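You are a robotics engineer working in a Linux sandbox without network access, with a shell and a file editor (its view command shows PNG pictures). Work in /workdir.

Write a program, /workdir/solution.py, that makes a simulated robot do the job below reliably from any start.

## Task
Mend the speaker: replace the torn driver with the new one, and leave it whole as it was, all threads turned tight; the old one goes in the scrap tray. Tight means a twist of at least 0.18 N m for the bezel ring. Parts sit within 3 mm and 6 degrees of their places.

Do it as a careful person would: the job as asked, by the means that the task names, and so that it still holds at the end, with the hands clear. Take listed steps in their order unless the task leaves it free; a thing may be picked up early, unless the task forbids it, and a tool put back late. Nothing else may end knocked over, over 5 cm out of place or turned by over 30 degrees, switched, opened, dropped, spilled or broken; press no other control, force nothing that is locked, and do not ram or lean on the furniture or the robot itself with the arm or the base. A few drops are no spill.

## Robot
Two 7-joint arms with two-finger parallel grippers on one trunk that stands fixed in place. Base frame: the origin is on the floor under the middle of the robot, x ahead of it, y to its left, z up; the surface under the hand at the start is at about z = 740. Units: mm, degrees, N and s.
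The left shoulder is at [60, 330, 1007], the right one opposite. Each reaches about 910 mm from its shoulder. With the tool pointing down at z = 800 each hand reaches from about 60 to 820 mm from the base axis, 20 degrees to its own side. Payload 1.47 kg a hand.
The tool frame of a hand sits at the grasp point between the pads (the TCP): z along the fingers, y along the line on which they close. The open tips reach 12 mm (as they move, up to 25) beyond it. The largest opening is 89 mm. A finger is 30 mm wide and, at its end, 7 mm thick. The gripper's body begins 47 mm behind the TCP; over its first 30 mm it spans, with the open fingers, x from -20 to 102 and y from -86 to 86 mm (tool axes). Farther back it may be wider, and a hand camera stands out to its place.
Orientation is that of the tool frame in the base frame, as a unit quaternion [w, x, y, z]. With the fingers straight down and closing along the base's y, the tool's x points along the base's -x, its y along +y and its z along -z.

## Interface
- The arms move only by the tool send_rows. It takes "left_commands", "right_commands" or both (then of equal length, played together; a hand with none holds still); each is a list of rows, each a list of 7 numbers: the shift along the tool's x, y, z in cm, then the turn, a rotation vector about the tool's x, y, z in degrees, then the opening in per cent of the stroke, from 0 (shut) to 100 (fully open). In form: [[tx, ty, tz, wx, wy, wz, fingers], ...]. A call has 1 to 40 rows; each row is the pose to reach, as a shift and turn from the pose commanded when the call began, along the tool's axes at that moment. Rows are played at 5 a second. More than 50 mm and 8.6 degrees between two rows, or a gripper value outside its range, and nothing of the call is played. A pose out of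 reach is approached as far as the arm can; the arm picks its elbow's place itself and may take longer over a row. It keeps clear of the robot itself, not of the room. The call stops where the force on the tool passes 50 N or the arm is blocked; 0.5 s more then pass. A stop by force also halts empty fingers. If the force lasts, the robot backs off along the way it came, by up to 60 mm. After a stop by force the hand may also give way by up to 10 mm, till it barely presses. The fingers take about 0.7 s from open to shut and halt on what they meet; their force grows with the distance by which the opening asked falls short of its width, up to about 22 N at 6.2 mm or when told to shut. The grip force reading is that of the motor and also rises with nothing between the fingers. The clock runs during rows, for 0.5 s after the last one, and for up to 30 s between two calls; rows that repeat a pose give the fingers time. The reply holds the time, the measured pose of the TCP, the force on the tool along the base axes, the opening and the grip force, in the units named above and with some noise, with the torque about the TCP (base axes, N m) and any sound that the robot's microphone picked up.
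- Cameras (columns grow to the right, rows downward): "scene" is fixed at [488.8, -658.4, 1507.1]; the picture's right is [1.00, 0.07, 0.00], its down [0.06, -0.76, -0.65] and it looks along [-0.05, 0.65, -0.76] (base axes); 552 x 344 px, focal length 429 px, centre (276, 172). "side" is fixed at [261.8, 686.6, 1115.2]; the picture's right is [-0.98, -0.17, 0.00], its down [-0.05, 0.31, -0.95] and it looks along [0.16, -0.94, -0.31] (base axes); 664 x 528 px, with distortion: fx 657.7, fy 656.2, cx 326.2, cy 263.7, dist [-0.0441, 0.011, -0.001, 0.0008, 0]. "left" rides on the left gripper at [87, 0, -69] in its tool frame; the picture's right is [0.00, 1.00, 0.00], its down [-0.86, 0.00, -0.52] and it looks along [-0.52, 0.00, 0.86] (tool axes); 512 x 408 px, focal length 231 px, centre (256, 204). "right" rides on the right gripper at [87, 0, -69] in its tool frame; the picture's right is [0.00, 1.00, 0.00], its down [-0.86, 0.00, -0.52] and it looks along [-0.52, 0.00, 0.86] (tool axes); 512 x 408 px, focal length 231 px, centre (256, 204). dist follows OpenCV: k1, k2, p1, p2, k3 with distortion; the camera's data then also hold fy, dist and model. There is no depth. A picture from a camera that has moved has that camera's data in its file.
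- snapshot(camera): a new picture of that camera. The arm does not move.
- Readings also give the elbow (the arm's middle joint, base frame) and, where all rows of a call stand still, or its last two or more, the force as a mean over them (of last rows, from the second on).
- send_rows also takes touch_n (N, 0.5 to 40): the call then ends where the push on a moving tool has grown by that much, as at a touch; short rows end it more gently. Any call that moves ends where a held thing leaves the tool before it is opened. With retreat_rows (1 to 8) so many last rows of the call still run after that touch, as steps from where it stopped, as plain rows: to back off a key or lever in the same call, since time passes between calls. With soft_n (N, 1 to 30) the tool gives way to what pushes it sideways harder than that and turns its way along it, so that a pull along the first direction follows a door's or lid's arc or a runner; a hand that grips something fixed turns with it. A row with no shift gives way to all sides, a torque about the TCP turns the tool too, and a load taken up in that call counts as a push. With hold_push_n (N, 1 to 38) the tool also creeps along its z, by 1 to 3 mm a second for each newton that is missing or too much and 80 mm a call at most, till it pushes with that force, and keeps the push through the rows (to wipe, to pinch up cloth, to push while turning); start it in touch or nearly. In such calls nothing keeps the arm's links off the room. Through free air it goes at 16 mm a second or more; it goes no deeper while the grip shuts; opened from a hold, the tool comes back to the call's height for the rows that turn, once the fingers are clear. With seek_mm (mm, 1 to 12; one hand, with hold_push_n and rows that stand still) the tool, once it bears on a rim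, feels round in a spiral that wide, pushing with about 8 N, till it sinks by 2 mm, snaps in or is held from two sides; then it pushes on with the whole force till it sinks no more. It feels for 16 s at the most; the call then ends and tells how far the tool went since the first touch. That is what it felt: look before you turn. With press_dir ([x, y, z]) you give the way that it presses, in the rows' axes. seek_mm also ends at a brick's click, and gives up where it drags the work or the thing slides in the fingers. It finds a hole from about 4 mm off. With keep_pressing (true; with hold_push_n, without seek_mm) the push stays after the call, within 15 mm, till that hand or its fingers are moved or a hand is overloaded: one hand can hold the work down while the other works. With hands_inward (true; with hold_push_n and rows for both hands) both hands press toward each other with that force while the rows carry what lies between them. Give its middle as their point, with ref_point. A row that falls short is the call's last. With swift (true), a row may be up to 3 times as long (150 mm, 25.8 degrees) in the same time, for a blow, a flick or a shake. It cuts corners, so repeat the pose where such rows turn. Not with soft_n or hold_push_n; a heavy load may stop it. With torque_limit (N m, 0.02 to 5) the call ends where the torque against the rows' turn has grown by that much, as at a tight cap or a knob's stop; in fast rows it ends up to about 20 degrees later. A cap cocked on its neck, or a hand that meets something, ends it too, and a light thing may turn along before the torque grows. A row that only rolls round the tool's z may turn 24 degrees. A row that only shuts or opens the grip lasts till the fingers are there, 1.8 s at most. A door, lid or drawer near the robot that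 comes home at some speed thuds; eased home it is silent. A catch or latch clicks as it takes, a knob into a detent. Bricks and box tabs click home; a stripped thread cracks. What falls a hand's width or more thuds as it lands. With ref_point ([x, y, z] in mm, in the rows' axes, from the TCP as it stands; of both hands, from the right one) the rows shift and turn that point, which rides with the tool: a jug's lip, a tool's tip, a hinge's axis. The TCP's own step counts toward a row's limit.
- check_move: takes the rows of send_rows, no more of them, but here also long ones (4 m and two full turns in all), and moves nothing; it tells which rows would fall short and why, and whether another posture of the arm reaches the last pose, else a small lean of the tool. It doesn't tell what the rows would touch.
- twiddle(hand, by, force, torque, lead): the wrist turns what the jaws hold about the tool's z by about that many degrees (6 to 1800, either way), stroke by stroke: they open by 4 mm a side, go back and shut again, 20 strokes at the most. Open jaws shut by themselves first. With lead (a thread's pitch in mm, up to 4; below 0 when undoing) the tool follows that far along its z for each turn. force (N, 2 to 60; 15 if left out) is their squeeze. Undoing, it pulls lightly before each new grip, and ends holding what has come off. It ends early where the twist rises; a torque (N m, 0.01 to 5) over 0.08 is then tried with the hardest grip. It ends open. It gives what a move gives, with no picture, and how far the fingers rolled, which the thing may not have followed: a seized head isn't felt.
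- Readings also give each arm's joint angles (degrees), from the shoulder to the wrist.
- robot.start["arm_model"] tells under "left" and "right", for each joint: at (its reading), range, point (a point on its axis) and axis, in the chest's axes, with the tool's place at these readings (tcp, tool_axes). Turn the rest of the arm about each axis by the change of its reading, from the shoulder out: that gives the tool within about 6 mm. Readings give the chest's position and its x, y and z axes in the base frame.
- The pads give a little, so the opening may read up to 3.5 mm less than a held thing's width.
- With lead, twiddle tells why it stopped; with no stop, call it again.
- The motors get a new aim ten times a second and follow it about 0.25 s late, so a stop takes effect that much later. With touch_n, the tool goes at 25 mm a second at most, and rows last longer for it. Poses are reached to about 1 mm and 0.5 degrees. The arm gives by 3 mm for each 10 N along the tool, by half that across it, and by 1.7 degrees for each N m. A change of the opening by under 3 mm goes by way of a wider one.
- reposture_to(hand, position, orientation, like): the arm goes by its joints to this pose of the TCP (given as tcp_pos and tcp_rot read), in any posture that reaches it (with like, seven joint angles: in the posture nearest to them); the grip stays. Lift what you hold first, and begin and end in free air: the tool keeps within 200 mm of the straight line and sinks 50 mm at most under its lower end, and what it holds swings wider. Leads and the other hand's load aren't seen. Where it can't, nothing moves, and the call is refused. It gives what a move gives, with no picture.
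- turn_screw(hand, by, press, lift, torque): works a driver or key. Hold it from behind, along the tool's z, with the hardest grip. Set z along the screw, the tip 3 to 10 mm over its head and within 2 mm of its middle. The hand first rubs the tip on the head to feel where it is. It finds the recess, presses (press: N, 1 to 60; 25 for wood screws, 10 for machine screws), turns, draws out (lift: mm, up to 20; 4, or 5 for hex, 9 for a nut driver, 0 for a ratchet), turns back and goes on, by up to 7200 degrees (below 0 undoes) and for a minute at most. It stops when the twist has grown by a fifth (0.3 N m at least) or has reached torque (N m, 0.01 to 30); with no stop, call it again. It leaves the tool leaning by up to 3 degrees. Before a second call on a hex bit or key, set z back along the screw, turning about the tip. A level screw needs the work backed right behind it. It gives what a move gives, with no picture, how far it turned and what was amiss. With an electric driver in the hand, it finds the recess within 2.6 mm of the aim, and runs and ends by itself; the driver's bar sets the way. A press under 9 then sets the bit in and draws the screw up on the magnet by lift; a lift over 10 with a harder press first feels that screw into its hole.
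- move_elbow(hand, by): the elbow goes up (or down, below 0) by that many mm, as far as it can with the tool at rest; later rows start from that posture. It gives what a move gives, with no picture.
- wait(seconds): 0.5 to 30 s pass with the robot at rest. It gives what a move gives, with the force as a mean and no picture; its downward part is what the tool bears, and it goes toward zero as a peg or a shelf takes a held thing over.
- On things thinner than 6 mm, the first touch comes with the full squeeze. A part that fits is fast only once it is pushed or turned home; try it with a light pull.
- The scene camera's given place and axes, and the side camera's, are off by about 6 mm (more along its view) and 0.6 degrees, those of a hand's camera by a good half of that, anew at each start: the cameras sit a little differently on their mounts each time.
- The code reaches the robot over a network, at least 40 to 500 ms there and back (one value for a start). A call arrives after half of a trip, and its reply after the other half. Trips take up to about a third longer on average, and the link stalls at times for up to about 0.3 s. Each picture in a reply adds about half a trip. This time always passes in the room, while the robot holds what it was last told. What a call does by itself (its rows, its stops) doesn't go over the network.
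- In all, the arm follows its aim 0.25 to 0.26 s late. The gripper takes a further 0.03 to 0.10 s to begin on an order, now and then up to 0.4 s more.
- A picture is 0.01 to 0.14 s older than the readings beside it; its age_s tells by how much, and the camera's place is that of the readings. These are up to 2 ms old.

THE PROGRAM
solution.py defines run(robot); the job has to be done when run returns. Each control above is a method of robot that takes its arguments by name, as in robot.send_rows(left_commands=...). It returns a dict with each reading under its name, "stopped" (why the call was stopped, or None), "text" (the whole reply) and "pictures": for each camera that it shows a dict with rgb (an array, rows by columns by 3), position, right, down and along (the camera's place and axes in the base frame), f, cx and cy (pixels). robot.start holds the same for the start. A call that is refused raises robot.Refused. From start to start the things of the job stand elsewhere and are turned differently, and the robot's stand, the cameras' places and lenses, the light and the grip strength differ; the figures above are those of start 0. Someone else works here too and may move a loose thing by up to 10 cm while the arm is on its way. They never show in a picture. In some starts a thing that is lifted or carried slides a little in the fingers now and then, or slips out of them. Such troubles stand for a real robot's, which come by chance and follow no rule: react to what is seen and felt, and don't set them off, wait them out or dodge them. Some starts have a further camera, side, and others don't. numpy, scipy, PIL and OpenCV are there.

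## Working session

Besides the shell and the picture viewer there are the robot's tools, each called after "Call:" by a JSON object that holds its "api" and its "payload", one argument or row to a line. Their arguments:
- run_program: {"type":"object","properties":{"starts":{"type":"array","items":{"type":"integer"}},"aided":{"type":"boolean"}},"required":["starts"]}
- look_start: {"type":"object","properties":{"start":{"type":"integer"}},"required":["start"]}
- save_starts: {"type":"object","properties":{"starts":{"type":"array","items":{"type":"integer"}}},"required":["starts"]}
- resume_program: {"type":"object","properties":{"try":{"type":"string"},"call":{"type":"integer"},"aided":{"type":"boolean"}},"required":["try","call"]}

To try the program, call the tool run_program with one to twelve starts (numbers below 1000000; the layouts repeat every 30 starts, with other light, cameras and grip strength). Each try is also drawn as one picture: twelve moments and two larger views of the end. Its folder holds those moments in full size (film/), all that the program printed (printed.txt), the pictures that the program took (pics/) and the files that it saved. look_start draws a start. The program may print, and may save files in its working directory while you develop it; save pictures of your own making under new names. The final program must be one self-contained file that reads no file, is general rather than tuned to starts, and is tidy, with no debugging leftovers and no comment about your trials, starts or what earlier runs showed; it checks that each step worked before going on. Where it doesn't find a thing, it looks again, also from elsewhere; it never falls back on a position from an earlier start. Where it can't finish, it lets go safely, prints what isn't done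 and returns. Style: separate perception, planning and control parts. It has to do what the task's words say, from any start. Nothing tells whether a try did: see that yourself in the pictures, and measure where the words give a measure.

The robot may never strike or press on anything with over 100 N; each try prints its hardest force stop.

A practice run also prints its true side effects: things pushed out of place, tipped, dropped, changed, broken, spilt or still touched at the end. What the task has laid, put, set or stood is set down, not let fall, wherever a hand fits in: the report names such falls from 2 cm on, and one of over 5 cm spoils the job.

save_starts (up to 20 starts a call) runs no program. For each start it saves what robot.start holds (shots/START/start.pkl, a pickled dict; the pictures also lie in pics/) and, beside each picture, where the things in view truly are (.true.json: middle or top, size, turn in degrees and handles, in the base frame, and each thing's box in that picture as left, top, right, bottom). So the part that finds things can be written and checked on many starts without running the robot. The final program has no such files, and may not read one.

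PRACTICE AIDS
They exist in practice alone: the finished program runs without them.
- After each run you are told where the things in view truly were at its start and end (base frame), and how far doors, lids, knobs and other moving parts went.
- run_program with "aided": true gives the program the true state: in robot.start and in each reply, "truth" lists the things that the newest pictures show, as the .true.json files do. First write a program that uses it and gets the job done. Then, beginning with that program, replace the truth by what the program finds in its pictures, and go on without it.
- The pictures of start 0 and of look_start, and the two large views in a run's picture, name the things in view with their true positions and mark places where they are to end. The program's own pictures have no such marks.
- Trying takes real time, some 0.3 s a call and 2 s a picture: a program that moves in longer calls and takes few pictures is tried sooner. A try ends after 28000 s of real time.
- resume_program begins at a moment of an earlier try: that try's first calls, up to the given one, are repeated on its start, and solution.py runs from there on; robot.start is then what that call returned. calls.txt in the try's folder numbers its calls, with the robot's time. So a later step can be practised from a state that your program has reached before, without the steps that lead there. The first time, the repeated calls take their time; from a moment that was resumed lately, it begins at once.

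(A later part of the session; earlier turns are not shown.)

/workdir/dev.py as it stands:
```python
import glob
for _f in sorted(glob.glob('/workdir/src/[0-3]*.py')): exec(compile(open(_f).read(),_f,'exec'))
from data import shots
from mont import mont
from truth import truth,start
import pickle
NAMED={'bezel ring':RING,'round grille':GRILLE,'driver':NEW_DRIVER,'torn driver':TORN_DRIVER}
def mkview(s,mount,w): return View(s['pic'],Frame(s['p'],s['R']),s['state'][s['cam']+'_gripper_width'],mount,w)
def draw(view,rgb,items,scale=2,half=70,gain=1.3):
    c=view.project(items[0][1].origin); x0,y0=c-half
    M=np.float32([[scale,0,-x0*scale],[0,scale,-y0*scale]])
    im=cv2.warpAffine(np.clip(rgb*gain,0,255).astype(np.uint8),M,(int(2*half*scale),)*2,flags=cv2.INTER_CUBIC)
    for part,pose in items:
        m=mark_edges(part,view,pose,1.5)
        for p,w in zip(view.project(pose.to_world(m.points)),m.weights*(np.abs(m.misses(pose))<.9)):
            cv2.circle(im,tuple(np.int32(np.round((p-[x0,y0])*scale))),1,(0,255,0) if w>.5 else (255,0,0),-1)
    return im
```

```bash
cd /workdir; cat src/30_planning.py; cat src/dev_rec.py src/dev_hooks.py e4.py
```

```text
# =============================================================================
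# Planning
# =============================================================================

@dataclass
class Scene:
    """What is known of the table and the things on it."""
    table: float = NOMINAL_TABLE
    holder: Frame = None        # on the table, under the speaker's middle
    tray: Frame = None
    leaflet: Frame = None
    parts: dict = field(default_factory=dict)       # where each part was last seen or left
    survey: list = field(default_factory=list)      # views of the table from high up

    def seat(self, part):
        return Frame.along(self.holder.origin + SEATS[part] * UP, UP)

    def on_speaker(self, point):
        return apart(point, self.holder.origin) < 40 and point[2] > self.table + 60

    def in_tray(self, point, margin=0.0):
        return self.tray is not None and (np.abs(self.tray.to_local(point)[:2]) < np.add(TRAY_BLOCK[:2], margin)).all()

    def on_holder(self, point, margin=0.0):
        return (np.abs(self.holder.to_local(point)[:2]) < np.add(HOLDER_BLOCKS[0][:2], margin)).all()

    def under_leaflet(self, point):
        if self.leaflet is None:
            return False
        away, along, _ = self.leaflet.to_local(point)
        return away > 0 and abs(along) < LEAFLET_HALF_WIDTH

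    def floor(self, point):
        """The point of the table, the tray or the holder's plate under a point."""
        rise = TRAY_FLOOR if self.in_tray(point) else HOLDER_BLOCKS[0][2] if self.on_holder(point) else 0.0
        return at(point, self.table + rise)

    def in_the_open(self, point):
        """Whether the table or the tray shows round a part at this point."""
        return not self.on_holder(point, 15)

    def in_work_area(self, point):
        forward, sideways, _ = point - self.holder.origin
        return -215 < forward < 280 and abs(sideways) < 480 and not self.under_leaflet(point)

    def solids(self, without=None):
        """A cloud of points for each convex thing that stands on the table, but for one part."""
        fixed = [rectangle(*block) for block in HOLDER_BLOCKS]
        fixed += [np.vstack([circle(32, z, 30) for z in (48, 56, 63)]), circle(24, NECK_TOP, 24)]
        clouds = [self.holder.to_world(cloud) for cloud in fixed]
        clouds += [part.outline(pose) for part, pose in self.parts.items() if part is not without]
        if self.leaflet is not None:
            along = np.arange(-LEAFLET_HALF_WIDTH - 15, LEAFLET_HALF_WIDTH + 16, 15)
            face = [(LEAFLET_LEAN * z, y, z) for z in np.arange(0, LEAFLET_HEIGHT + 10, 15) for y in along]
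            clouds.append(self.leaflet.to_world(face))
        return clouds

    def obstacles(self, without=None):
        """Points on everything that a hand could run into, but for one part."""
        rim = [] if self.tray is None else [self.tray.to_world(rectangle(*TRAY_BLOCK))]
        return np.vstack(self.solids(without) + rim)

    def strays(self, views, near):
        """Where the views show things that aren't accounted for, the nearest first."""
        points = find_strays(views, self.holder.origin + 8 * UP, self.solids())
        return sorted(filter(self.in_work_area, points), key=lambda point: apart(point, near))


def clearance(tool, boxes, obstacles):
    """The gap between boxes that ride with the tool and the nearest obstacle; below 0 inside."""
    local = tool.to_local(obstacles)[:, None]
    return float(np.maximum(boxes[:, 0] - local, local - boxes[:, 1]).max(-1).min())


def lowest_corner(tool, boxes):
    return tool.origin[2] + float((boxes * tool.axes[2]).min(1).sum(1).min())


def raised_clear(tool, boxes, obstacles, floor, margin=12.0):
    """The tool's pose, raised till its boxes are over `floor` and clear of all obstacles."""
    tool = tool.raised(max(0.0, floor - lowest_corner(tool, boxes)))
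    for _ in range(100):
        gap = clearance(tool, boxes, obstacles)
        if gap >= margin:
            break
        tool = tool.raised(max(3.0, margin - gap))
    return tool


def route(start, goal, yaws, boxes, obstacles, floor):
    """Poses from over the start to over the goal, turning from the first of the yaws
    to the second, no higher than the floor and the obstacles on the way call for."""
    leans = [rotvec_of(tool_axes(yaw).T @ pose.axes) for yaw, pose in zip(yaws, (start, goal))]
    distance = apart(start.origin, goal.origin)
    count = int(max(distance / 30, (abs(yaws[1] - yaws[0]) + np.linalg.norm(leans[1] - leans[0])) / 15)) + 2
    shares, poses = np.linspace(0, 1, count), []
    for share in shares:
        origin = at(start.origin + share * (goal.origin - start.origin), min(start.origin[2], goal.origin[2]))
        axes = tool_axes(yaws[0] + share * (yaws[1] - yaws[0])) @ turn(leans[0] + share * (leans[1] - leans[0]))
        poses.append(raised_clear(Frame(origin, axes), boxes, obstacles, floor))
    heights = np.array([pose.origin[2] for pose in poses])
    heights = ndimage.maximum_filter1d(heights, 3, mode="nearest")
    heights[[0, -1]] = np.maximum(heights[[0, -1]], [start.origin[2], goal.origin[2]])
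    heights = (heights - distance * np.abs(shares[:, None] - shares)).max(1)
    return [Frame(at(pose.origin, z), pose.axes) for pose, z in zip(poses, heights)]


PITCH_RANGE = (-25.0, 66.0)     # how far the hand can lean close to the table
EASY_YAW = 20.0                 # toward the hand's own side, where its wrist has room both ways


def yaw_choices(outward):
    """Yaws that the wrist can take, each with a cost for leaving the easy one."""
    return [(outward * yaw, abs(yaw - EASY_YAW) / 40) for yaw in range(-10, 261, 15)]


def open_width(part):
    return 2 * part.radius + 15


def grip_pose(part, pose, axes, floor):
    """The tool's pose for holding a part, with the finger tips kept off the floor,
    and how much of their usual reach past the pinch that costs."""
    pinch = pose.to_world([0, 0, part.pinch])
    bite = part.bite if angle_between(-axes[:, 2], pose.axis) < 10 else 9.0
    corner = FINGER_HALF_WIDTH * abs(axes[2, 0]) + (open_width(part) / 2 + 7) * abs(axes[2, 1])
    possible = min(bite, (pinch[2] - floor - 1.2 - corner) / max(-axes[2, 2], 0.1))
    return Frame(pinch + axes[:, 2] * (possible - tip_reach(2 * part.radius)), axes), min(bite, part.bite) - possible


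def grip_orientations(pose, outward):
    """Tool axes for gripping a part, each with a cost. A part that lies on its side is
    best gripped with the hand leaning so that leaning the other way stands it up."""
    if not 40 < pose.tilt < 140:
        lean = turn_onto(UP, pose.axis * np.sign(pose.axis[2]))
        return [(lean @ tool_axes(yaw), cost) for yaw, cost in yaw_choices(outward)]
    options = []
    for way, yaw in ((-1, heading_of(pose.axis)), (1, heading_of(pose.axis) + 180)):
        for pitch in np.linspace(*PITCH_RANGE, 14):
            then = pitch + way * pose.tilt
            rights_it = PITCH_RANGE[0] - 3 <= then <= PITCH_RANGE[1] + 3
            options.append((tool_axes(yaw, pitch), abs(pitch) / 30 + (0 if rights_it else 6)))
    return options


def rank_by_room(options, width, obstacles):
    """Tool poses, given with their costs, ordered by cost and by the room round the hand."""
    boxes = gripper_boxes(width)
    return [tool for tool, _ in sorted(options, key=lambda o: o[1] - 1.5 * min(clearance(o[0], boxes, obstacles), 8.0))]


def plan_grips(scene, part, pose, outward):
    """Tool poses for gripping a part, the best first."""
    floor, options = scene.floor(part.middle(pose))[2], []
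    for axes, cost in grip_orientations(pose, outward):
        tool, lost_bite = grip_pose(part, pose, axes, floor)
        options.append((tool, cost + 3 * max(lost_bite, 0.0)))
    if scene.on_speaker(pose.origin) and pose.tilt < 5:
        return [tool for tool, _ in sorted(options, key=lambda option: option[1])]
    return rank_by_room(options, open_width(part), scene.obstacles(without=part))


def swivel_of(grasp):
    """The pitch of the hand at which a part held this way is upright."""
    return float(np.degrees(np.arctan2(grasp.axis[0], -grasp.axis[2])))


def tool_for(grasp, origin, axes):
    """The tool's pose that puts the top of the held part at `origin`."""
    return Frame(origin - axes @ grasp.origin, axes)


def free_spots(scene, part, near, room):
    """Bare places on the table with room round them, the handiest first."""
    others = scene.obstacles(without=part)
    others = others[others[:, 2] < scene.table + 100]
    ranked = []
    for spot in grid(scene.holder.origin, 320, 20.0):
        forward = spot[0] - scene.holder.origin[0]
        handy = -125 <= forward <= 20 and apart(np.abs(spot), SHOULDER) > TOO_CLOSE + 25
        if handy and apart(spot, scene.holder.origin) > 125 and not scene.in_tray(spot):
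            gap = np.hypot(*(others - spot)[:, :2].T).min()
            if gap > 50:
                ranked.append((apart(spot, near) + 4 * max(room - gap, 0) + max(-forward - 70, 0), spot))
    return (spot for _, spot in sorted(ranked, key=lambda entry: entry[0]) if is_bare(scene.survey, spot, 42))


def plan_set_down(scene, part, grasp, spot, outward):
    """Tool poses that rest the held part on a spot: upright where the hand can lean
    that far, else as it lies in the hand. The best come first."""
    pitch = swivel_of(grasp)
    if not PITCH_RANGE[0] - 6 <= pitch <= PITCH_RANGE[1] + 6:
        tilt = min(part.rests[1:], key=lambda rest: abs(rest - abs(pitch)))
        pitch = np.clip(pitch - np.sign(pitch) * tilt, *PITCH_RANGE)
    options = []
    for yaw, cost in yaw_choices(outward):
        axes = tool_axes(yaw, pitch)
        axis = axes @ grasp.axis
        pose = part.resting(spot[:2], spot[2], angle_between(axis, UP), heading_of(axis))
        options.append((tool_for(grasp, pose.origin, axes), cost))
    return rank_by_room(options, open_width(part), scene.obstacles(without=part))


def plan_hand_over(scene, grasp, outward):
    """The pose in which a hand offers a part sideways over the table, and the tool axes
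    with which the other hand can take it, its fingers crossed with the first one's."""
    place = np.array([scene.holder.origin[0] - 40, 0.0, scene.table + 220])
    facing = tool_axes(-90 * outward, 90)
    return tool_for(grasp, place, tool_axes(90 * outward, 90)), [facing @ turn([0, 0, roll * outward]) for roll in (-90, 90)]


def lookouts(scene, near):
    """Places to look for a part from: over where it was, then all over the table."""
    middle = scene.holder.origin
    sweep = [middle + [x, y, 0] for x in (-110, 50, 170) for y in (-420, -200, 0, 200, 420)]
    return [near] + sorted(sweep, key=lambda point: apart(point, near))


def poses_to_try(scene, part, point):
    """Ways in which a part may lie or lean at a point."""
    if scene.on_speaker(point):
        below = [SEATS[other] for other, pose in scene.parts.items()
                 if other is not part and scene.on_speaker(pose.origin)]
        floors = np.arange(SEATS[part] - part.height, max(below + [NECK_TOP]) + 1, 6.0)
        return [pose for floor in floors for pose in
                ways_to_lie(part, point[:2], scene.table + floor, (0.0, 22.0, 180.0), 45)]
    floors = [scene.floor(point)[2]] + ([scene.table + HOLDER_BLOCKS[2][2]] if scene.on_holder(point, 10) else [])
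    leaning = [tilt for tilt in np.linspace(0, 180, 9) if min(abs(tilt - rest) for rest in part.rests) > 5]
    return [pose for floor in floors for tilts, spacing in ((part.rests, 12), (leaning, 24))
            for pose in ways_to_lie(part, point[:2], floor, tilts, spacing)]


def settled(scene, part, pose, within=4.0):
    """A pose that is nearly one of the part's resting poses, made exactly so."""
    middle = part.middle(pose)
    tilt = min(part.rests, key=lambda rest: abs(rest - pose.tilt))
    if scene.on_speaker(pose.origin):
        exact = Frame.along(at(pose.origin, scene.seat(part).origin[2]), UP)
        return exact if pose.tilt < 2 and abs(exact.origin[2] - pose.origin[2]) < 1.2 else pose
    exact = part.resting(middle[:2], scene.floor(middle)[2], tilt, heading_of(pose.axis))
    return exact if abs(tilt - pose.tilt) < within and abs(exact.origin[2] - pose.origin[2]) < within else pose


def identify(scene, part, views, point):
    """The part's pose near a point in close views; None if nothing there fits it, or
    if another part fits better."""
    if not scene.on_speaker(point):
        point = next((stray for stray in scene.strays(views, point) if apart(stray, point) < 60), point)

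    def sighting_of(kind):
        return make_out(kind, views, poses_to_try(scene, kind, point), scene.in_the_open(point))

    sighting = sighting_of(part)
    if sighting is None:
        return None
    for other in PARTS if sighting.score < 1.65 and not scene.on_speaker(point) else ():
        rival = sighting_of(other) if other is not part else None
        if rival and rival.score > sighting.score + 0.1 and apart(other.middle(rival.pose), part.middle(sighting.pose)) < 20:
            return None
    return settled(scene, part, which_way_up(part, views, sighting.pose))


def is_like(tool, other):
    change = tool.change_to(other)
    return np.linalg.norm(change[:3]) < 15 and np.linalg.norm(change[3:]) < 25


def backed_off(tool, distance):
    return tool.shifted(-distance * tool.axis)


def at_height(pose, z):
    return Frame(at(pose.origin, z), pose.axes)

# ---- development recorder (not part of the final program) ----
import pickle as _pickle, cv2 as _cv2
class Recorder:
    def __init__(s, robot):
        s.robot, s.start, s.Refused = robot, robot.start, robot.Refused
        s.shots, s.last, s.tag, s.truth, s.n = [], robot.start, 'start', {}, 0
        s._truth(robot.start)
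    def _truth(s, r):
        t = r.get('truth')
        s.seen = {}
        if t:
            s.seen = {x['name']: x for x in (t if isinstance(t, list) else t['things'])}
            s.truth.update(s.seen)
    def __getattr__(s, name):
        f = getattr(s.robot, name)
        def call(**kw):
            s.n += 1
            r = f(**kw)
            if name == 'snapshot':
                s._truth(r)
                for cam, p in r['pictures'].items():
                    q = dict(p); q['rgb'] = _cv2.imencode('.png', p['rgb'])[1].tobytes()
                    s.shots.append(dict(n=s.n, tag=s.tag, cam=cam, pic=q, truth=dict(s.seen),
                        state={k: v for k, v in s.last.items() if k not in ('pictures', 'text', 'truth', 'arm_model')}))
            elif 'time_s' in r:
                s.last = r
                if r['stopped'] and 'changed by as much' not in r['stopped']: s.log('   STOP', name, r['stopped'][:120], r['left_tcp_pos'] if 'left_commands' in kw or kw.get('hand')=='left' else r['right_tcp_pos'])
                for k in r:
                    if 'sound' in k or 'heard' in k: s.log('   SOUND', k, r[k])
            elif name == 'check_move' and 'every row' not in r['text']: s.log('   CHECK', r['text'][:5], r['text'][r['text'].find('('):][:90].replace('\n',' '))
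            return r
        return call
    def save(s): _pickle.dump(s.shots, open('shots.pkl', 'wb'))

# ---- development hooks (not part of the final program) ----
import traceback as _tb, time as _time
np.set_printoptions(precision=1, suppress=True, linewidth=200)
_LOG = open('log.txt', 'w')
_NAMES = {'bezel ring': 'bezel ring', 'grille': 'round grille', 'new driver': 'driver', 'torn driver': 'torn driver'}
_REC = None
def log(*a): print('[%d %.0fs]' % (_REC.n, _REC.last['time_s']), *a, file=_LOG, flush=True)
def _fmt(x):
    if isinstance(x, Frame): return 'F(%s t%.1f h%.0f)' % (x.origin, x.tilt, heading_of(x.axis))
    if isinstance(x, Sighting): return 'S(%s e%.2f s%.2f)' % (_fmt(x.pose), x.edges, x.shades)
    if isinstance(x, Part): return x.name
    if isinstance(x, Hand): return x.side
    if isinstance(x, (list, tuple)): return '[' + ' '.join(_fmt(y) for y in x[:3]) + ']'
    if isinstance(x, View): return 'V'
    if isinstance(x, float): return '%.2f' % x
    return str(x)[:90] if not callable(x) else 'fn'
def _true(part):
    t = _REC.seen.get(_NAMES.get(part.name))
    return 'TRUE %s t%s' % (t['centre'], t['tilt']) if t else ''
def _wrap_fn(name):
    f = globals()[name]
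    def g(*a, **k):
        t = _time.process_time(); r = f(*a, **k); extra = ''
        if name == 'identify': extra = a[1].name + ' ' + _true(a[1])
        if a and isinstance(a[0], Part):
            s = r[0] if isinstance(r, list) and r else r
            extra = a[0].name + (' mid %s ' % a[0].middle(s.pose) if isinstance(s, Sighting) else ' ') + _true(a[0])
        log('   ', name, _fmt(r), extra, '%.1fs' % (_time.process_time() - t)); return r
    globals()[name] = g
def _wrap(cls, name, after=None):
    f = getattr(cls, name)
    def g(self, *a, **k):
        old = _REC.tag; _REC.tag = name + ' ' + ' '.join(x.name for x in a if isinstance(x, Part))
        if not after: log(name, *map(_fmt, a))
        try: r = f(self, *a, **k)
        except Exception as e:
            if not getattr(e, 'logged', 0): log('  !!', name, repr(e)[:200]); e.logged = 1
            raise
        finally: _REC.tag = old
        if after: log('   ', name, *map(_fmt, a), '->', _fmt(r), after(self))
        return r
    setattr(cls, name, g)
for _n in ('identify', 'find_speaker', 'calibrate', 'find_tray', 'find_leaflet', 'find_holder', 'find_strays', 'make_out', 'confirm', 'find_in_hand', 'tray_is_at'): _wrap_fn(_n)
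for _n in ('reach_for', 'take', 'set_down', 'let_go', 'search', 'inspect', 'recover', 'turn_over', 'unwind'):
    if hasattr(Handler, _n): _wrap(Handler, _n)
for _n in ('calibrate', 'unscrew', 'scrap', 'fit', 'square_up', 'screw_on', 'tighten', 'look_for_tray', 'look_over'): _wrap(Job, _n)
_wrap(Handler, 'lower', lambda s: 'tcp %s F %s' % (s.hand.pose.origin, s.hand.reading[s.hand.side + '_contact_force']))
_wrap(Handler, 'check_grasp', lambda s: 'grasp %s sw %.1f w %s' % (s.hand.grasp.origin, swivel_of(s.hand.grasp), s.hand.width))
_wrap(Hand, 'twiddle', lambda s: 'tcp %s rolled %s' % (s.pose.origin, s.reading.get('fingers rolled')))
_look = Hand.look
def _look2(self):
    v = _look(self); _REC.shots[-1].update(mount=np.array(self.mount), w=self.warmth, held=self.held and self.held.name); return v
Hand.look = _look2
_final_run = run
def run(robot):
    global _REC
    _REC = Recorder(robot); _REC.log = log
    try: (globals().get('dev_run') or _final_run)(_REC)
    except Exception: print(_tb.format_exc()[-900:]); log(_tb.format_exc())
    finally: _REC.save()
_go_over=Handler.go_over
_drops={'left':2}
def _dropping(self,goal):
    hand=self.hand
    if 'rng' not in _drops: _drops['rng']=np.random.default_rng(int(abs(_REC.start['left_tcp_pos'][0]*1000+_REC.start['right_tcp_pos'][1]*77))+_SEED)
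    rng=_drops['rng']
    if hand.held and _drops['left'] and rng.random()<0.4 and abs(swivel_of(hand.grasp))<10:
        path=self.path_to(goal); c=self.scene.holder.origin
        near=[k for k,p in enumerate(path) if 20<apart(p.origin,c)<95 and k>0]
        if near:
            _drops['left']-=1; k=near[rng.integers(len(near))]; part=hand.held
            hand.move(path[0],step=10.0)
            poses=hand.steps(path[1:k+2],CARRYING); j=min(range(len(poses)),key=lambda i:apart(poses[i].origin,path[k].origin))
            rows=hand.commands(poses)[hand.side+'_commands']
            for r in rows[max(j-1,0):]: r[6]=100*(hand.width+9)/STROKE
            rows+= [rows[-1]]*2+[rows[-1][:6]+[0]]*3
            hand.call('send_rows',**{hand.side+'_commands':rows[:40]}); hand.aim=hand.pose
            log('FORCED DROP',part.name,hand.pose.origin)
            raise Setback('forced drop of the '+part.name)
    return _go_over(self,goal)
Handler.go_over=_dropping
_SEED=1
```

```bash
cd /workdir; cat src/20_perception.py
```

```text
# =============================================================================
# Perception
# =============================================================================

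def ramp(values, low, high):
    return np.clip((values - low) / (high - low), 0.0, 1.0)


def log_colours(rgb):
    """Log brightness and warmth (red against blue) of each pixel."""
    logs = np.log(cv2.GaussianBlur(rgb.astype(np.float32), (0, 0), 0.9) + 4.0)
    return logs.mean(2), logs[..., 0] - logs[..., 2]


def table_warmth(rgb):
    """The warmth of the beige table, which fills much of a hand camera's picture."""
    light, warmth = log_colours(rgb)
    upper = slice(0, int(0.6 * rgb.shape[0]))
    bright = warmth[upper][light[upper] > np.median(light[upper]) - 0.3]
    counts, bins = np.histogram(bright, np.arange(-0.2, 0.8, 0.01))
    return float(bins[ndimage.gaussian_filter1d(counts.astype(float), 2.0).argmax()] + 0.005)


class View:
    """A picture of a hand camera, with its shades told apart against the table's."""

    def __init__(self, picture, tool, width, mount, warmth_of_table):
        self.tool, self.fingers = tool, finger_boxes(width + 1.0)
        axes = np.column_stack([picture["right"], picture["down"], picture["along"]])
        self.given = Frame(np.array(picture["position"], float), Rotation.from_matrix(axes).as_matrix())
        self.remount(mount)
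        self.focal = np.array([picture["f"], picture.get("fy", picture["f"])])
        self.centre = np.array([picture["cx"], picture["cy"]]) - 0.5
        rgb = np.asarray(picture["rgb"]).astype(np.float32)
        if np.any(picture.get("dist", 0.0)):
            lens = np.array([[self.focal[0], 0, self.centre[0]], [0, self.focal[1], self.centre[1]], [0, 0, 1]])
            rgb = cv2.undistort(rgb, lens, np.array(picture["dist"], float))
        self.size = np.array(rgb.shape[1::-1])
        self._sort_shades(rgb, warmth_of_table)

    def _sort_shades(self, rgb, warmth_of_table):
        light, warmth = log_colours(rgb)
        warmth = warmth - warmth_of_table
        beige = (np.abs(warmth) < 0.09) & (light > np.percentile(light, 90) - 1.0)
        usual = np.median(light[beige]) if beige.sum() > 500 else np.percentile(light, 75)
        share = cv2.blur(beige.astype(np.float32), (81, 81))
        nearby = (cv2.blur(np.float32(light * beige), (81, 81)) + 0.03 * usual) / (share + 0.03)
        light = light - nearby
        teal, yellow = ramp(-warmth, 0.65, 1.0), ramp(warmth, 0.35, 0.6)
        dark = ramp(-light, 0.85, 1.3)
        neutral = ramp(-warmth, 0.07, 0.19) * (1 - teal)
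        warm = ramp(warmth, 0.2, 0.4)
        self.shades = {
            "teal": teal,
            "yellow": yellow * (1 - ramp(-light, 1.3, 1.8)),
            "black": ramp(-light, 0.65, 1.15) * (1 - teal),
            "grey": neutral * (1 - dark),
            "pale": neutral * ramp(light, -0.75, -0.35),
            "dull": ramp(-light, 0.3, 0.7) * ramp(warmth, -0.12, 0.05),
            "plain": (1 - neutral) * (1 - dark) * (1 - teal) * (1 - warm),
            "ground": (1 - neutral) * (1 - dark * (1 - warm)) * (1 - teal),     # the table or the tray
        }
        tint = rgb[..., 0] - np.exp(warmth_of_table) * rgb[..., 2]
        self.contrast = np.float32(np.dstack([rgb.mean(2), 2.0 * tint]) / np.exp(nearby)[..., None])

    def remount(self, mount):
        """Correct the camera's given place by a shift and a turn in its own axes."""
        self.camera = self.given @ Frame(np.array(mount[:3]), turn(mount[3:]))

    def project(self, points):
        local = self.camera.to_local(points)
        return self.focal * local[..., :2] / np.maximum(local[..., 2:], 1.0) + self.centre

    def on_level(self, pixels, z):
        """Where the rays through these pixels meet a level plane."""
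        flat = (np.asarray(pixels, float) - self.centre) / self.focal
        rays = np.concatenate([flat, np.ones_like(flat[..., :1])], -1) @ self.camera.axes.T
        return self.camera.origin + rays * (z - self.camera.origin[2]) / np.minimum(rays[..., 2:], -1e-3)

    def shows(self, points):
        """Whether points lie in the picture and not behind the hand's own gripper."""
        pixels = self.project(points)
        inside = ((pixels > 3) & (pixels < self.size - 4)).all(-1) & (pixels[..., 1] < 0.87 * self.size[1])
        eye = self.tool.to_local(self.camera.origin)
        way = np.moveaxis(self.tool.to_local(points) - eye, -1, 0).reshape(3, -1)
        way[np.abs(way) < 1e-6] = 1e-6
        first, second = ((self.fingers[:, corner] - eye)[..., None] / way for corner in (0, 1))
        enter, leave = np.minimum(first, second).max(1), np.maximum(first, second).min(1)
        return inside & ~((enter < leave) & (enter < 1.0) & (leave > 0.0)).any(0).reshape(inside.shape)

    def pixel_numbers(self, points, shifts):
        """Indices into the flattened picture, for each point moved by each shift."""
        x, y, z = np.float32(self.camera.to_local(points).T[..., None]) + np.float32(shifts @ self.camera.axes).T[:, None]
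        z = np.maximum(z, 1)
        column, row = (np.int32(v / z * float(f) + float(c + 0.5)).clip(0, n - 1)
                       for v, f, c, n in zip((x, y), self.focal, self.centre, self.size))
        return row * self.size[0] + column

    def shade(self, name, points):
        pixels = np.rint(self.project(points)).astype(int).clip(0, self.size - 1)
        return self.shades[name][pixels[..., 1], pixels[..., 0]]

    def shade_where_seen(self, name, points):
        return np.where(self.shows(points), self.shade(name, points), np.nan)

    def contrast_at(self, pixels):
        flat = np.float32(pixels).reshape(-1, pixels.shape[-2], 2)
        values = cv2.remap(self.contrast, flat[..., 0], flat[..., 1], cv2.INTER_CUBIC,
                           borderMode=cv2.BORDER_REPLICATE)
        return values.reshape(*pixels.shape[:-1], 2)


def mirrors_table(normals, sight):
    """Where steel with these normals mirrors the table, and so doesn't look grey."""
    return normals.any(1) & (sight[2] - 2 * (normals @ sight) * normals[:, 2] < 0.1)


def shade_scores(part, views, pose, in_the_open=False, shifts=np.zeros((1, 3))):
    """How well the part's shades and, in the open, the ground round it match the
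    pictures, from 0 to 1, for the pose moved by each of the shifts."""
    scores, weight = np.zeros(len(shifts)), 0.0
    for view in views:
        x, y, z = pose.to_local(view.camera.origin)
        facing = Frame(pose.origin, pose.axes @ turn(heading_of([x, y]) * UP))
        groups = part.patches_in_sight(3 * round(angle_between([x, y, z], UP) / 3))
        patches = np.vstack(list(groups.values()))
        points, normals = facing.to_world(patches[:, :3]), patches[:, 3:] @ facing.axes.T
        names = np.repeat(np.arange(len(groups)), [len(group) for group in groups.values()])
        names[~view.shows(points) | mirrors_table(normals, unit(pose.origin - view.camera.origin))] = -1
        pixels = view.pixel_numbers(points, shifts)
        for number, shade in enumerate(groups):
            chosen = names == number
            if chosen.sum() >= 4 and (in_the_open or shade != "ground"):
                importance = min(1.0, chosen.sum() / 12) * (0.6 if shade == "ground" else 1.0)
                scores += importance * view.shades[shade].ravel()[pixels[chosen]].mean(0)
                weight += importance
    return scores / max(weight, 1.2)


@dataclass
class Marks:
    """Edges seen along short arcs of a part's circles in one view."""
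    view: View
    points: np.ndarray      # the arcs' middles in the part's frame
    normals: np.ndarray     # across the edge, in the picture
    pixels: np.ndarray      # where the edge was seen
    weights: np.ndarray
    expected: int           # arcs that should be in sight

    def misses(self, pose):
        return ((self.view.project(pose.to_world(self.points)) - self.pixels) * self.normals).sum(1)


def mark_edges(part, view, pose, reach):
    """Look for the part's edges within `reach` pixels of where the pose puts them."""
    arcs, per_arc, step = 24, 5, 0.5
    points = np.stack([circle(r, h, arcs * per_arc) for r, h in part.edges])
    pixels = view.project(pose.to_world(points))
    tangents = np.roll(pixels, -1, 1) - np.roll(pixels, 1, 1)
    normals = tangents[..., ::-1] * [1, -1] / (np.linalg.norm(tangents, axis=-1, keepdims=True) + 1e-9)
    points, pixels, normals = (a.reshape(-1, per_arc, a.shape[-1]) for a in (points, pixels, normals))
    seen = ~part.crossed(points[:, ::2], pose.to_local(view.camera.origin)).any(1)
    seen &= view.shows(pose.to_world(points[:, ::2])).all(1)
    points, pixels, normals = points[seen], pixels[seen], normals[seen]
    if not seen.any():
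        return Marks(view, np.zeros((0, 3)), np.zeros((0, 2)), np.zeros((0, 2)), np.zeros(0), 0)
    offsets = np.arange(-reach - 2.0, reach + 2.01, step)
    profiles = view.contrast_at(pixels[:, :, None] + offsets[:, None] * normals[:, :, None]).mean(1)
    slopes = np.linalg.norm(ndimage.gaussian_filter1d(profiles, 1.2, axis=1, order=1, mode="nearest"), axis=2) / step
    peaks = (slopes >= np.roll(slopes, 1, 1)) & (slopes >= np.roll(slopes, -1, 1)) & (np.abs(offsets) <= reach)
    best = (peaks * np.sqrt(slopes) * np.exp(-0.5 * (offsets / reach) ** 2)).argmax(1).clip(1, len(offsets) - 2)
    rows = np.arange(len(best))
    before, peak, after = slopes[rows, best - 1], slopes[rows, best], slopes[rows, best + 1]
    offset = offsets[best] + step * np.clip(0.5 * (after - before) / (2 * peak - before - after + 1e-9), -1, 1)
    weights = ramp(peak, 0.02, 0.09) * peaks[rows, best]
    middle = per_arc // 2
    return Marks(view, points[:, middle], normals[:, middle],
                 pixels[:, middle] + offset[:, None] * normals[:, middle], weights, len(best))


PIXEL_NOISE = 0.3


def robust(misses):
    """Residuals whose squares grow only slowly for outliers."""
    return np.sign(misses) * np.sqrt(4.0 * np.log1p((misses / PIXEL_NOISE) ** 2 / 4.0))


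def edge_support(marks, pose):
    """The share of the arcs in sight that have an edge right where they should."""
    hits = sum((m.weights * (np.abs(m.misses(pose)) < 0.9)).sum() for m in marks)
    return float(hits / max(sum(m.expected for m in marks), 16 * len(marks)))


@dataclass
class Sighting:
    pose: Frame
    edges: float
    shades: float

    @property
    def score(self):
        return self.edges + self.shades

    @property
    def sure(self):
        return self.edges > 0.45 and self.shades > 0.55 and self.score > 1.2


def fit_pose(part, views, guess, leeway, axes=np.eye(3), in_the_open=False):
    """Fit the part's circles to the edges in the views. `leeway` says how far the
    guess may be off along and about `axes`: three shifts, then three turns."""
    def moved(change):
        scaled = change * leeway
        return guess.nudged(np.concatenate([axes @ scaled[:3], axes @ scaled[3:]]))

    def residuals(change):
        pose = moved(change)
        return np.concatenate([change] + [m.weights * robust(m.misses(pose)) for m in marks])

    change = np.zeros(6)
    for reach in (4.0, 2.5, 1.5):
        marks = [mark_edges(part, view, moved(change), reach) for view in views]
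        change = least_squares(residuals, change, method="lm", xtol=1e-3, ftol=1e-3).x
    pose = moved(change)
    return Sighting(pose, edge_support(marks, pose), float(shade_scores(part, views, pose, in_the_open)[0]))


def grid(middle, span, step):
    """Level points within `span` of a middle."""
    line = np.arange(-span, span + 0.1, step)
    x, y = (a.ravel() for a in np.meshgrid(line, line))
    return np.column_stack([x, y, 0 * x])[np.hypot(x, y) <= span + 0.1] + middle


def level_sheet(middle, line):
    """A square of level points, by rows along y and columns along x."""
    return middle + np.stack(np.broadcast_arrays(line[None], line[:, None], 0.0), -1)


def best_shift(part, views, pose, span, step, in_the_open=False):
    """The pose, moved on the level to where the part's shades match best."""
    shifts = grid(np.zeros(3), span, step)
    return pose.shifted(shifts[shade_scores(part, views, pose, in_the_open, shifts).argmax()])


UPRIGHT = np.array([8.0, 8.0, 0.4, 0.3, 0.3, 0.01])
UPRIGHT_AT_ANY_HEIGHT = np.array([10.0, 10.0, 12.0, 0.3, 0.3, 0.01])


def find_speaker(views, table):
    """The top of the whole speaker: a steel ring over a teal can. The leaflet has
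    teal pictures too, but they don't match the shape from every side."""
    sightings = []
    for view in views:
        count, _, sizes, middles = cv2.connectedComponentsWithStats(np.uint8(view.shades["teal"] > 0.5))
        for blob in sorted(range(1, count), key=lambda k: -sizes[k, cv2.CC_STAT_AREA])[:5]:
            guess = Frame.along(at(view.on_level(middles[blob], table + 50), table + SPEAKER_TOP), UP)
            guess = best_shift(SPEAKER, views, guess, 60, 3)
            sightings.append(fit_pose(SPEAKER, views, guess, UPRIGHT_AT_ANY_HEIGHT))
    best = max(sightings, key=lambda s: s.edges + 3 * s.shades, default=None)
    return best if best and best.shades > 0.62 else None


MOUNT_LEEWAY = np.array([5.0, 5.0, 10.0, 0.4, 0.4, 0.4])


def calibrate(views, top):
    """From views of the speaker's ring all round, solve for the camera's seat on the
    hand and for the ring's top together. Returns (mount, top, edge support)."""
    def state(change):
        for view in views:
            view.remount(change[:6] * MOUNT_LEEWAY)
        return Frame.along(top + 10.0 * change[6:], UP)

    def residuals(change, shape):
        pose = state(change)
        return np.concatenate([change] + [m.weights * shape(m.misses(pose)) for m in marks])

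    change, marks = np.zeros(9), []
    for view in views:
        nominal, sight = state(change), unit(top - view.camera.origin)
        guesses = [best_shift(SPEAKER, [view], nominal.shifted(depth * sight), 20, 1.5) for depth in range(-24, 25, 4)]
        alone = max((fit_pose(SPEAKER, [view], guess, UPRIGHT_AT_ANY_HEIGHT) for guess in guesses),
                    key=lambda sighting: sighting.score)
        if alone.sure:
            marks.append(mark_edges(SPEAKER, view, alone.pose, 1.5))
    change = least_squares(residuals, change, args=(lambda misses: misses,), loss="soft_l1").x
    for reach in (2.5, 1.5):
        pose = state(change)
        marks = [mark_edges(SPEAKER, view, pose, reach) for view in views]
        change = least_squares(residuals, change, args=(robust,), method="lm").x
    pose = state(change)
    return change[:6] * MOUNT_LEEWAY, pose.origin, min(edge_support([m], pose) for m in marks)


def mean_shade(views, name, points, unseen):
    """A shade at points, averaged over the views that show them."""
    values = np.array([view.shade_where_seen(name, points) for view in views])
    counts = np.isfinite(values).sum(0)
    return np.where(counts > 0, np.nansum(values, 0) / np.maximum(counts, 1), unseen)


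def find_holder(views, foot):
    """The holder's frame at the speaker's foot, with x along its length."""
    points = np.vstack([rectangle(length - 4, width - 4, height) for length, width, height in HOLDER_BLOCKS[:2]])
    frames = [Frame(foot, turn([0, 0, yaw])) for yaw in range(0, 180, 3)]
    return min(frames, key=lambda frame: mean_shade(views, "plain", frame.to_world(points), 0.5).mean())


def find_tray(views, table):
    """The tray's frame on the table. Its footprint is what looks yellow both at
    the level of its foot and at the level of its rim."""
    cell, found = 2.5, []
    line = np.arange(-400, 400, cell)
    for view in views:
        middle = view.on_level(view.centre, table)
        points = level_sheet(middle, line)
        yellow = (view.shade("yellow", points + 2 * UP) > 0.5) & (view.shade("yellow", points + TRAY_BLOCK[2] * UP) > 0.5)
        yellow = cv2.morphologyEx(np.uint8(yellow), cv2.MORPH_CLOSE, np.ones((5, 5), np.uint8))
        for contour in cv2.findContours(yellow, cv2.RETR_EXTERNAL, cv2.CHAIN_APPROX_SIMPLE)[0]:
            xy, sides, yaw = cv2.minAreaRect(np.float32(line[contour[:, 0]]))
            misfit = abs(max(sides) - 2 * TRAY_BLOCK[0]) + abs(min(sides) - 2 * TRAY_BLOCK[1])
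            yaw += 90 if sides[0] < sides[1] else 0
            found.append((misfit, Frame(middle + at(xy, 0), turn([0, 0, yaw]))))
    misfit, tray = min(found, key=lambda pair: pair[0], default=(np.inf, None))
    return tray if misfit < 35 else None


def tray_is_at(view, tray, held):
    """Whether the tray shows where it was last seen, past a part held at the point `held`."""
    rim = tray.to_world(rectangle(TRAY_BLOCK[0] - 10, TRAY_BLOCK[1] - 10, TRAY_BLOCK[2]))
    rim = rim[[np.linalg.norm(np.cross(unit(point - view.camera.origin), held - view.camera.origin)) > 30 for point in rim]]
    plain = view.shade_where_seen("plain", rim)
    return np.isfinite(plain).sum() > 10 and np.nanmean(plain) < 0.12


def find_leaflet(views, foot):
    """The foot line of the leaflet that leans behind the speaker, where bare table
    meets white paper. The frame's x points away under it, its y runs along it."""
    away, along = np.arange(50.0, 340.0, 3.0), np.arange(-450.0, 451.0, 10.0)
    points = np.stack(np.broadcast_arrays(away[:, None], along[None], 0.0), -1)
    best, leaflet = 6.0, None
    for yaw in range(-30, 31, 2):
        frame = Frame(foot, turn([0, 0, yaw]))
        plain, pale = (mean_shade(views, name, frame.to_world(points), np.nan) for name in ("plain", "pale"))
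        edge = np.nan_to_num(plain[:-4] * pale[4:] - 0.25)
        support = ndimage.uniform_filter1d(edge, 43, axis=1, mode="constant") * 43
        row, column = np.unravel_index(support.argmax(), support.shape)
        if support.max() > best:
            best, leaflet = support.max(), Frame(frame.to_world(points[row + 2, column]), frame.axes)
    return leaflet


def is_bare(views, spot, radius):
    """Whether one of the views shows nothing but table round a spot."""
    points = grid(spot, radius, 7.0)
    return any(np.nan_to_num(view.shade_where_seen("plain", points)).mean() > 0.94 for view in views)


AT_REST = np.array([8.0, 8.0, 0.3, 0.3, 0.3, 3.0])
ANY_WAY = np.array([8.0, 8.0, 6.0, 12.0, 12.0, 12.0])
OFFERED = np.array([5.0, 5.0, 3.0, 1.0, 1.0, 1.0])
SLIDING = np.array([5.0, 0.5, 5.0, 0.7, 0.3, 0.7])
SWIVELLING = np.array([5.0, 0.5, 5.0, 0.7, 10.0, 0.7])


def confirm(part, views, pose, in_the_open=False, span=15):
    """The part close to a pose, at that pose's height and tilt, or None."""
    guesses = (pose, best_shift(part, views, pose, span, 1.5, in_the_open))
    best = max((fit_pose(part, views, guess, AT_REST, in_the_open=in_the_open) for guess in guesses), key=lambda s: s.score)
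    return best if best.sure else None


def find_in_hand(part, view, expected):
    """A held part, which can slide between the pads and, less readily, swivel; or None."""
    def merit(sighting):
        change = expected.change_to(sighting.pose)
        return sighting.edges + sighting.score - 0.02 * np.linalg.norm(change[:3]) - 0.015 * np.linalg.norm(change[3:])

    def best_of(leeway, *offsets):
        guesses = [expected.nudged(np.concatenate([axes @ [x, 0, z], axes @ [0, swivel, 0]]))
                   for x, z, swivel in itertools.product(*offsets)]
        return max((fit_pose(part, [view], guess, leeway, axes) for guess in guesses), key=merit)

    axes = view.tool.axes
    best = best_of(SLIDING, (-3, 0, 3), (-3, 0, 3, 6, 9), [0])
    best = max(best, fit_pose(part, [view], best.pose, SWIVELLING, axes), key=lambda sighting: sighting.score)
    if best.edges < 0.62:
        best = max(best, best_of(SWIVELLING, (-8, -4, 0, 4, 8), (-3, 1, 5, 9, 13), (-14, 0, 14)), key=merit)
    return best if best.edges > 0.5 and best.score > 1.15 else None


def mesh_evidence(view, face):
    """Above 0 where a face of the grille is its top, with holes right up to the far rim;
    below 0 where its dark, smooth inner wall shows there; 0 if the view can't tell."""
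    x, y, z = face.to_local(view.camera.origin)
    if not 25 < np.degrees(np.arctan2(np.hypot(x, y), z)) < 65:
        return 0.0

    def brightness_times_grain(radii, direction):
        angles = direction + np.radians(np.linspace(-45, 45, 60))
        arcs = np.multiply.outer(radii, np.column_stack([np.cos(angles), np.sin(angles), 0 * angles]))
        values = view.contrast_at(view.project(face.to_world(arcs)))[..., 0]
        return values.mean() * (values - ndimage.gaussian_filter1d(values, 4, axis=1, mode="nearest")).std() + 1e-6

    far = brightness_times_grain([18.5, 19.2, 19.9], np.arctan2(-y, -x))
    near = brightness_times_grain([12.0, 13.0, 14.0, 15.0], np.arctan2(y, x))
    return float(np.log(far / near) + 1.25)


def which_way_up(part, views, pose):
    """The pose or, if the views show the grille's other side, its opposite. The
    grille's outline is the same either way up."""
    if part is not GRILLE:
        return pose
    other = part.flipped(pose)
    return pose if sum(mesh_evidence(view, pose) - mesh_evidence(view, other) for view in views) >= 0 else other


def ways_to_lie(part, xy, floor, tilts, spacing):
    """The part's poses over xy at each tilt, with headings `spacing` degrees apart."""
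    return [part.resting(xy, floor, tilt, heading) for tilt in tilts
            for heading in (range(0, 360, spacing) if 0 < tilt < 180 else [0])]


def find_strays(views, middle, known):
    """Points round `middle`, at its height, where the views show something of a part's
    size that is neither the ground nor a known thing (each given as a cloud of points)."""
    cell = 4.0
    points = level_sheet(middle, np.arange(-480, 480, cell))
    for_it, against_it = np.zeros((2, *points.shape[:2]))
    for view in views:
        eye, hidden = view.camera.origin, np.zeros(points.shape[:2], np.uint8)
        for cloud in known:
            shadow = eye + (cloud - eye) * (eye[2] - middle[2]) / np.maximum(eye[2] - cloud[:, 2:], 30.0)
            corners = np.rint((np.vstack([cloud, shadow]) - points[0, 0])[:, :2] / cell).astype(np.int32)
            cv2.fillConvexPoly(hidden, cv2.convexHull(corners), 1)
        ground = view.shade_where_seen("ground", points)
        for_it += (ground < 0.5) & (cv2.dilate(hidden, np.ones((3, 3), np.uint8)) == 0)
        against_it += ground >= 0.5
    filled = ndimage.binary_fill_holes(ndimage.binary_closing(for_it > 2 * against_it))
    blobs = cv2.connectedComponentsWithStats(np.uint8(ndimage.binary_opening(filled, np.ones((3, 3)))))
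    return [points[0, 0] + at(cell * centre, 0.0) for stats, centre in zip(*blobs[2:])
            if stats[cv2.CC_STAT_AREA] * cell ** 2 > 250 and max(stats[2:4]) * cell < 130]


def make_out(part, views, guesses, in_the_open):
    """The pose that fits several close views best, or None. The many guesses are sifted
    by their shades first, then by their edges in three rounds."""
    shifts, scored = grid(np.zeros(3), 21, 3.0), []
    for guess in guesses:
        scores = shade_scores(part, views, guess, in_the_open, shifts)
        at_rest = round(guess.tilt) in part.rests
        scored.append((scores.max() + 0.08 * at_rest, guess.shifted(shifts[scores.argmax()])))
    poses = [pose for _, pose in sorted(scored, key=lambda entry: -entry[0])[:24]]
    for kept in (6, 2, 1):
        sightings = sorted((fit_pose(part, views, pose, ANY_WAY, in_the_open=in_the_open) for pose in poses),
                           key=lambda sighting: -sighting.score)
        poses = [sighting.pose for sighting in sightings[:kept]] + [part.flipped(sightings[0].pose)]
    return sightings[0] if sightings[0].sure else None
```

```bash
cd /workdir; grep -v CHECK runs/019_start25/log.txt | cut -c1-210 | grep -n -E "!!|STOP|SOUND|FORCED|unscrew|twiddle|take|recover|set_down|let_go" | head -60; cat runs/019_start25/printed.txt | head -30
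```

```text
15:[62 112s] unscrew
16:[63 185s]     twiddle ->  tcp [ 560.1 -109.5  838.1] rolled -960.0
17:[64 202s]    STOP twiddle it has come off its thread and is still held [559.7, -108.9, 844.9]
18:[64 202s]     twiddle -> it has come off its thread and is still held tcp [ 559.7 -108.9  844.9] rolled -170.0
19:[64 202s] take bezel ring
22:[66 203s] set_down [ 579.9 -329.9  740.4]
23:[68 208s]    STOP send_rows stopped in row 5 (right hand): the held thing left the tool; the commanded pose is now the measured one [560.4, -109.3, 875.6]
24:[68 208s]   !! set_down Setback('the bezel ring slipped out of the fingers')
25:[68 208s] recover
36:[97 258s] unscrew
37:[98 328s]     twiddle ->  tcp [ 557.8 -111.3  852. ] rolled -781.0
38:[99 396s]     twiddle ->  tcp [ 561.5 -108.7  856.7] rolled -721.0
39:[100 440s]    STOP twiddle the grip shut on nothing [511.4, -105.4, 862.7]
40:[100 440s]     twiddle -> the grip shut on nothing tcp [ 511.4 -105.4  862.7] rolled -132.0
41:[100 440s]   !! unscrew Setback('the bezel ring did not come off')
42:[100 440s] recover
49:[119 473s] unscrew
50:[120 490s]    STOP twiddle it has come off its thread and is still held [561.0, -110.3, 846.1]
51:[120 490s]     twiddle -> it has come off its thread and is still held tcp [ 561.  -110.3  846.1] rolled -210.0
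52:[120 490s] take bezel ring
55:[122 491s] set_down [ 579.9 -329.9  740.4]
56:[125 498s]    SOUND heard thud, thud, thud
57:[125 498s] FORCED DROP bezel ring [ 565.4 -164.   876.9]
58:[125 498s]   !! set_down Setback('forced drop of the bezel ring')
59:[125 498s] recover
113:[328 820s]   !! search Trouble('the bezel ring is nowhere to be seen')
Setback: the bezel ring slipped out of the fingers.
Setback: the bezel ring did not come off.
Setback: forced drop of the bezel ring.
Stopped: the bezel ring is nowhere to be seen.
Not done: put the torn driver in the scrap tray; fit the new driver; screw the bezel ring on tight.
```

```bash
cd /workdir; grep -v CHECK runs/019_start25/log.txt | cut -c1-230 | sed -n 9,62p; cat lk.py; ls runs/019_start25 runs/019_start25/film
```

```text
[57 100s]     find_leaflet F([756.4 -71.2 740.4] t0.0 h0)  3.5s
[57 100s]     find_tray F([493.1  85.2 740.4] t0.0 h0)  0.2s
[57 100s]     find_strays [[1027.9 -341.9  748.4] [ 511.1 -250.3  748.4] [582.8 321.  748.4]]  0.4s
[57 100s]     confirm S(F([ 506.9 -248.3  768.4] t0.5 h150) e0.92 s0.87) new driver mid [ 507.  -248.3  754.4] TRUE [506.0, -248.0, 754.0] t0 0.2s
[57 100s] reach_for bezel ring
[60 107s]     confirm S(F([ 560.2 -109.9  835.5] t0.2 h-97) e0.84 s0.83) bezel ring mid [ 560.2 -109.8  820.5] TRUE [560.0, -110.0, 820.0] t0 0.1s
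[62 112s] unscrew
[63 185s]     twiddle ->  tcp [ 560.1 -109.5  838.1] rolled -960.0
[64 202s]    STOP twiddle it has come off its thread and is still held [559.7, -108.9, 844.9]
[64 202s]     twiddle -> it has come off its thread and is still held tcp [ 559.7 -108.9  844.9] rolled -170.0
[64 202s] take bezel ring
[66 203s]     find_in_hand S(F([ 560.2 -109.   846.8] t0.6 h100) e0.80 s0.83) bezel ring mid [ 560.2 -109.2  831.8] TRUE [559.0, -109.0, 832.0] t1 0.7s
[66 203s]     confirm S(F([ 559.4 -109.5  847.5] t0.6 h120) e0.80 s0.83) bezel ring mid [ 559.5 -109.6  832.5] TRUE [559.0, -109.0, 832.0] t1 0.1s
[66 203s] set_down [ 579.9 -329.9  740.4]
[68 208s]    STOP send_rows stopped in row 5 (right hand): the held thing left the tool; the commanded pose is now the measured one [560.4, -109.3, 875.6]
[68 208s]   !! set_down Setback('the bezel ring slipped out of the fingers')
[68 208s] recover
[71 214s] search bezel ring [ 560.4 -109.2  875.6]
[71 214s] inspect bezel ring [ 559.9 -109.9  835.4]
[82 228s]     make_out S(F([ 560.1 -109.8  841.8] t0.1 h48) e0.87 s1.00) bezel ring mid [ 560.1 -109.9  826.8] TRUE [560.0, -110.0, 826.0] t0 4.5s
[82 228s]     identify F([ 560.1 -109.8  841.8] t0.1 h48) bezel ring TRUE [560.0, -110.0, 826.0] t0 4.5s
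[82 228s] search bezel ring [ 559.9 -109.9  740.4]
[82 228s] inspect bezel ring [ 559.9 -109.9  835.4]
[91 244s]     make_out S(F([ 560.2 -109.9  841.7] t0.2 h3) e0.88 s1.00) bezel ring mid [ 560.2 -109.9  826.7] TRUE [560.0, -110.0, 826.0] t0 4.3s
[91 244s]     identify F([ 560.2 -109.9  841.7] t0.2 h3) bezel ring TRUE [560.0, -110.0, 826.0] t0 4.3s
[91 244s] reach_for bezel ring
[95 254s]     confirm S(F([ 560.5 -110.1  841.6] t0.3 h-23) e0.84 s0.83) bezel ring mid [ 560.4 -110.   826.6] TRUE [560.0, -110.0, 826.0] t0 0.1s
[97 258s] unscrew
[98 328s]     twiddle ->  tcp [ 557.8 -111.3  852. ] rolled -781.0
[99 396s]     twiddle ->  tcp [ 561.5 -108.7  856.7] rolled -721.0
[100 440s]    STOP twiddle the grip shut on nothing [511.4, -105.4, 862.7]
[100 440s]     twiddle -> the grip shut on nothing tcp [ 511.4 -105.4  862.7] rolled -132.0
[100 440s]   !! unscrew Setback('the bezel ring did not come off')
[100 440s] recover
[103 446s] search bezel ring [ 560.5 -110.1  841.6]
[103 446s] inspect bezel ring [ 559.9 -109.9  835.4]
[113 458s]     make_out S(F([ 560.5 -109.7  841.9] t0.2 h15) e0.84 s1.00) bezel ring mid [ 560.5 -109.7  826.9] TRUE [560.0, -110.0, 826.0] t0 4.6s
[113 458s]     identify F([ 560.5 -109.7  841.9] t0.2 h15) bezel ring TRUE [560.0, -110.0, 826.0] t0 4.6s
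[113 458s] reach_for bezel ring
[117 469s]     confirm S(F([ 560.5 -110.2  841.8] t0.2 h24) e0.93 s0.83) bezel ring mid [ 560.5 -110.2  826.8] TRUE [560.0, -110.0, 826.0] t0 0.1s
[119 473s] unscrew
[120 490s]    STOP twiddle it has come off its thread and is still held [561.0, -110.3, 846.1]
[120 490s]     twiddle -> it has come off its thread and is still held tcp [ 561.  -110.3  846.1] rolled -210.0
[120 490s] take bezel ring
[122 491s]     find_in_hand S(F([ 561.7 -110.1  846.7] t0.8 h-0) e0.81 s0.83) bezel ring mid [ 561.5 -110.1  831.7] TRUE [561.0, -110.0, 832.0] t1 0.9s
[122 491s]     confirm S(F([ 560.8 -110.8  847.7] t0.5 h4) e0.83 s0.83) bezel ring mid [ 560.7 -110.8  832.7] TRUE [561.0, -110.0, 832.0] t1 0.1s
[122 491s] set_down [ 579.9 -329.9  740.4]
[125 498s]    SOUND heard thud, thud, thud
[125 498s] FORCED DROP bezel ring [ 565.4 -164.   876.9]
[125 498s]   !! set_down Setback('forced drop of the bezel ring')
[125 498s] recover
[128 505s] search bezel ring [ 565.4 -164.   876.9]
[132 508s]     find_strays []  0.1s
[135 512s]     find_strays []  0.1s
"""lk.py RUN PARTNAME n n n ... : crops of shots round the true place of a part"""
from dev import *
import sys
S={s['n']:s for s in shots(sys.argv[1])}; ims=[]
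for n in sys.argv[3:]:
    s=S[int(n)]; v=mkview(s,s['mount'],s['w']); t=s['truth'].get(sys.argv[2]); print(n,s['tag'],s['p'],t)
    im=s['pic']['rgb'].copy()
    if t: cv2.circle(im,tuple(np.int32(v.project(np.array(t['centre'])))),3,(255,0,0),-1)
    ims.append(im)
mont(ims,cols=min(3,len(ims)) if len(ims)!=4 else 2)
runs/019_start25:
calls.txt
film
film.png
log.txt
pics
printed.txt
shots.pkl
solution.py

runs/019_start25/film:
00_0s.png
01_18s.png
02_44s.png
03_64s.png
04_89s.png
05_112s.png
06_228s.png
07_328s.png
08_490s.png
09_577s.png
10_714s.png
11_830s.png
```

```bash
cd /workdir; sed -n 60,128p runs/019_start25/calls.txt | cut -c1-260
```

```text
60 107.7 s snapshot
61 109.2 s send_rows
62 111.6 s send_rows
63 184.8 s twiddle
64 201.9 s twiddle
65 203.1 s send_rows
66 203.4 s snapshot
67 204.8 s check_move
68 207.7 s send_rows
69 210.4 s wait
70 212.2 s send_rows
71 214.4 s send_rows
72 215.9 s move_elbow
73 216.2 s check_move
74 218.8 s send_rows
75 220.0 s send_rows
76 220.3 s snapshot
77 220.9 s check_move
78 224.7 s send_rows
79 225.0 s snapshot
80 225.6 s check_move
81 227.8 s send_rows
82 228.1 s snapshot
83 233.1 s check_move
84 236.5 s send_rows
85 236.8 s snapshot
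86 237.4 s check_move
87 241.2 s send_rows
88 241.5 s snapshot
89 242.0 s check_move
90 244.2 s send_rows
91 244.5 s snapshot
92 249.4 s check_move
93 252.8 s send_rows
94 254.0 s send_rows
95 254.3 s snapshot
96 255.8 s send_rows
97 258.2 s send_rows
98 327.5 s twiddle
99 396.5 s twiddle
100 439.6 s twiddle
101 442.4 s wait
102 444.2 s send_rows
103 446.4 s send_rows
104 448.4 s move_elbow
105 448.7 s check_move
106 450.1 s send_rows
107 450.4 s snapshot
108 451.0 s check_move
109 454.8 s send_rows
110 455.1 s snapshot
111 455.6 s check_move
112 457.8 s send_rows
113 458.1 s snapshot
114 463.2 s check_move
115 467.5 s send_rows
116 468.7 s send_rows
117 468.9 s snapshot
118 470.5 s send_rows
119 472.9 s send_rows
120 489.9 s twiddle
121 491.1 s send_rows
122 491.3 s snapshot
123 493.1 s check_move
124 494.9 s send_rows
125 497.9 s send_rows
126 500.7 s wait
127 502.5 s send_rows
128 504.7 s send_rows
```

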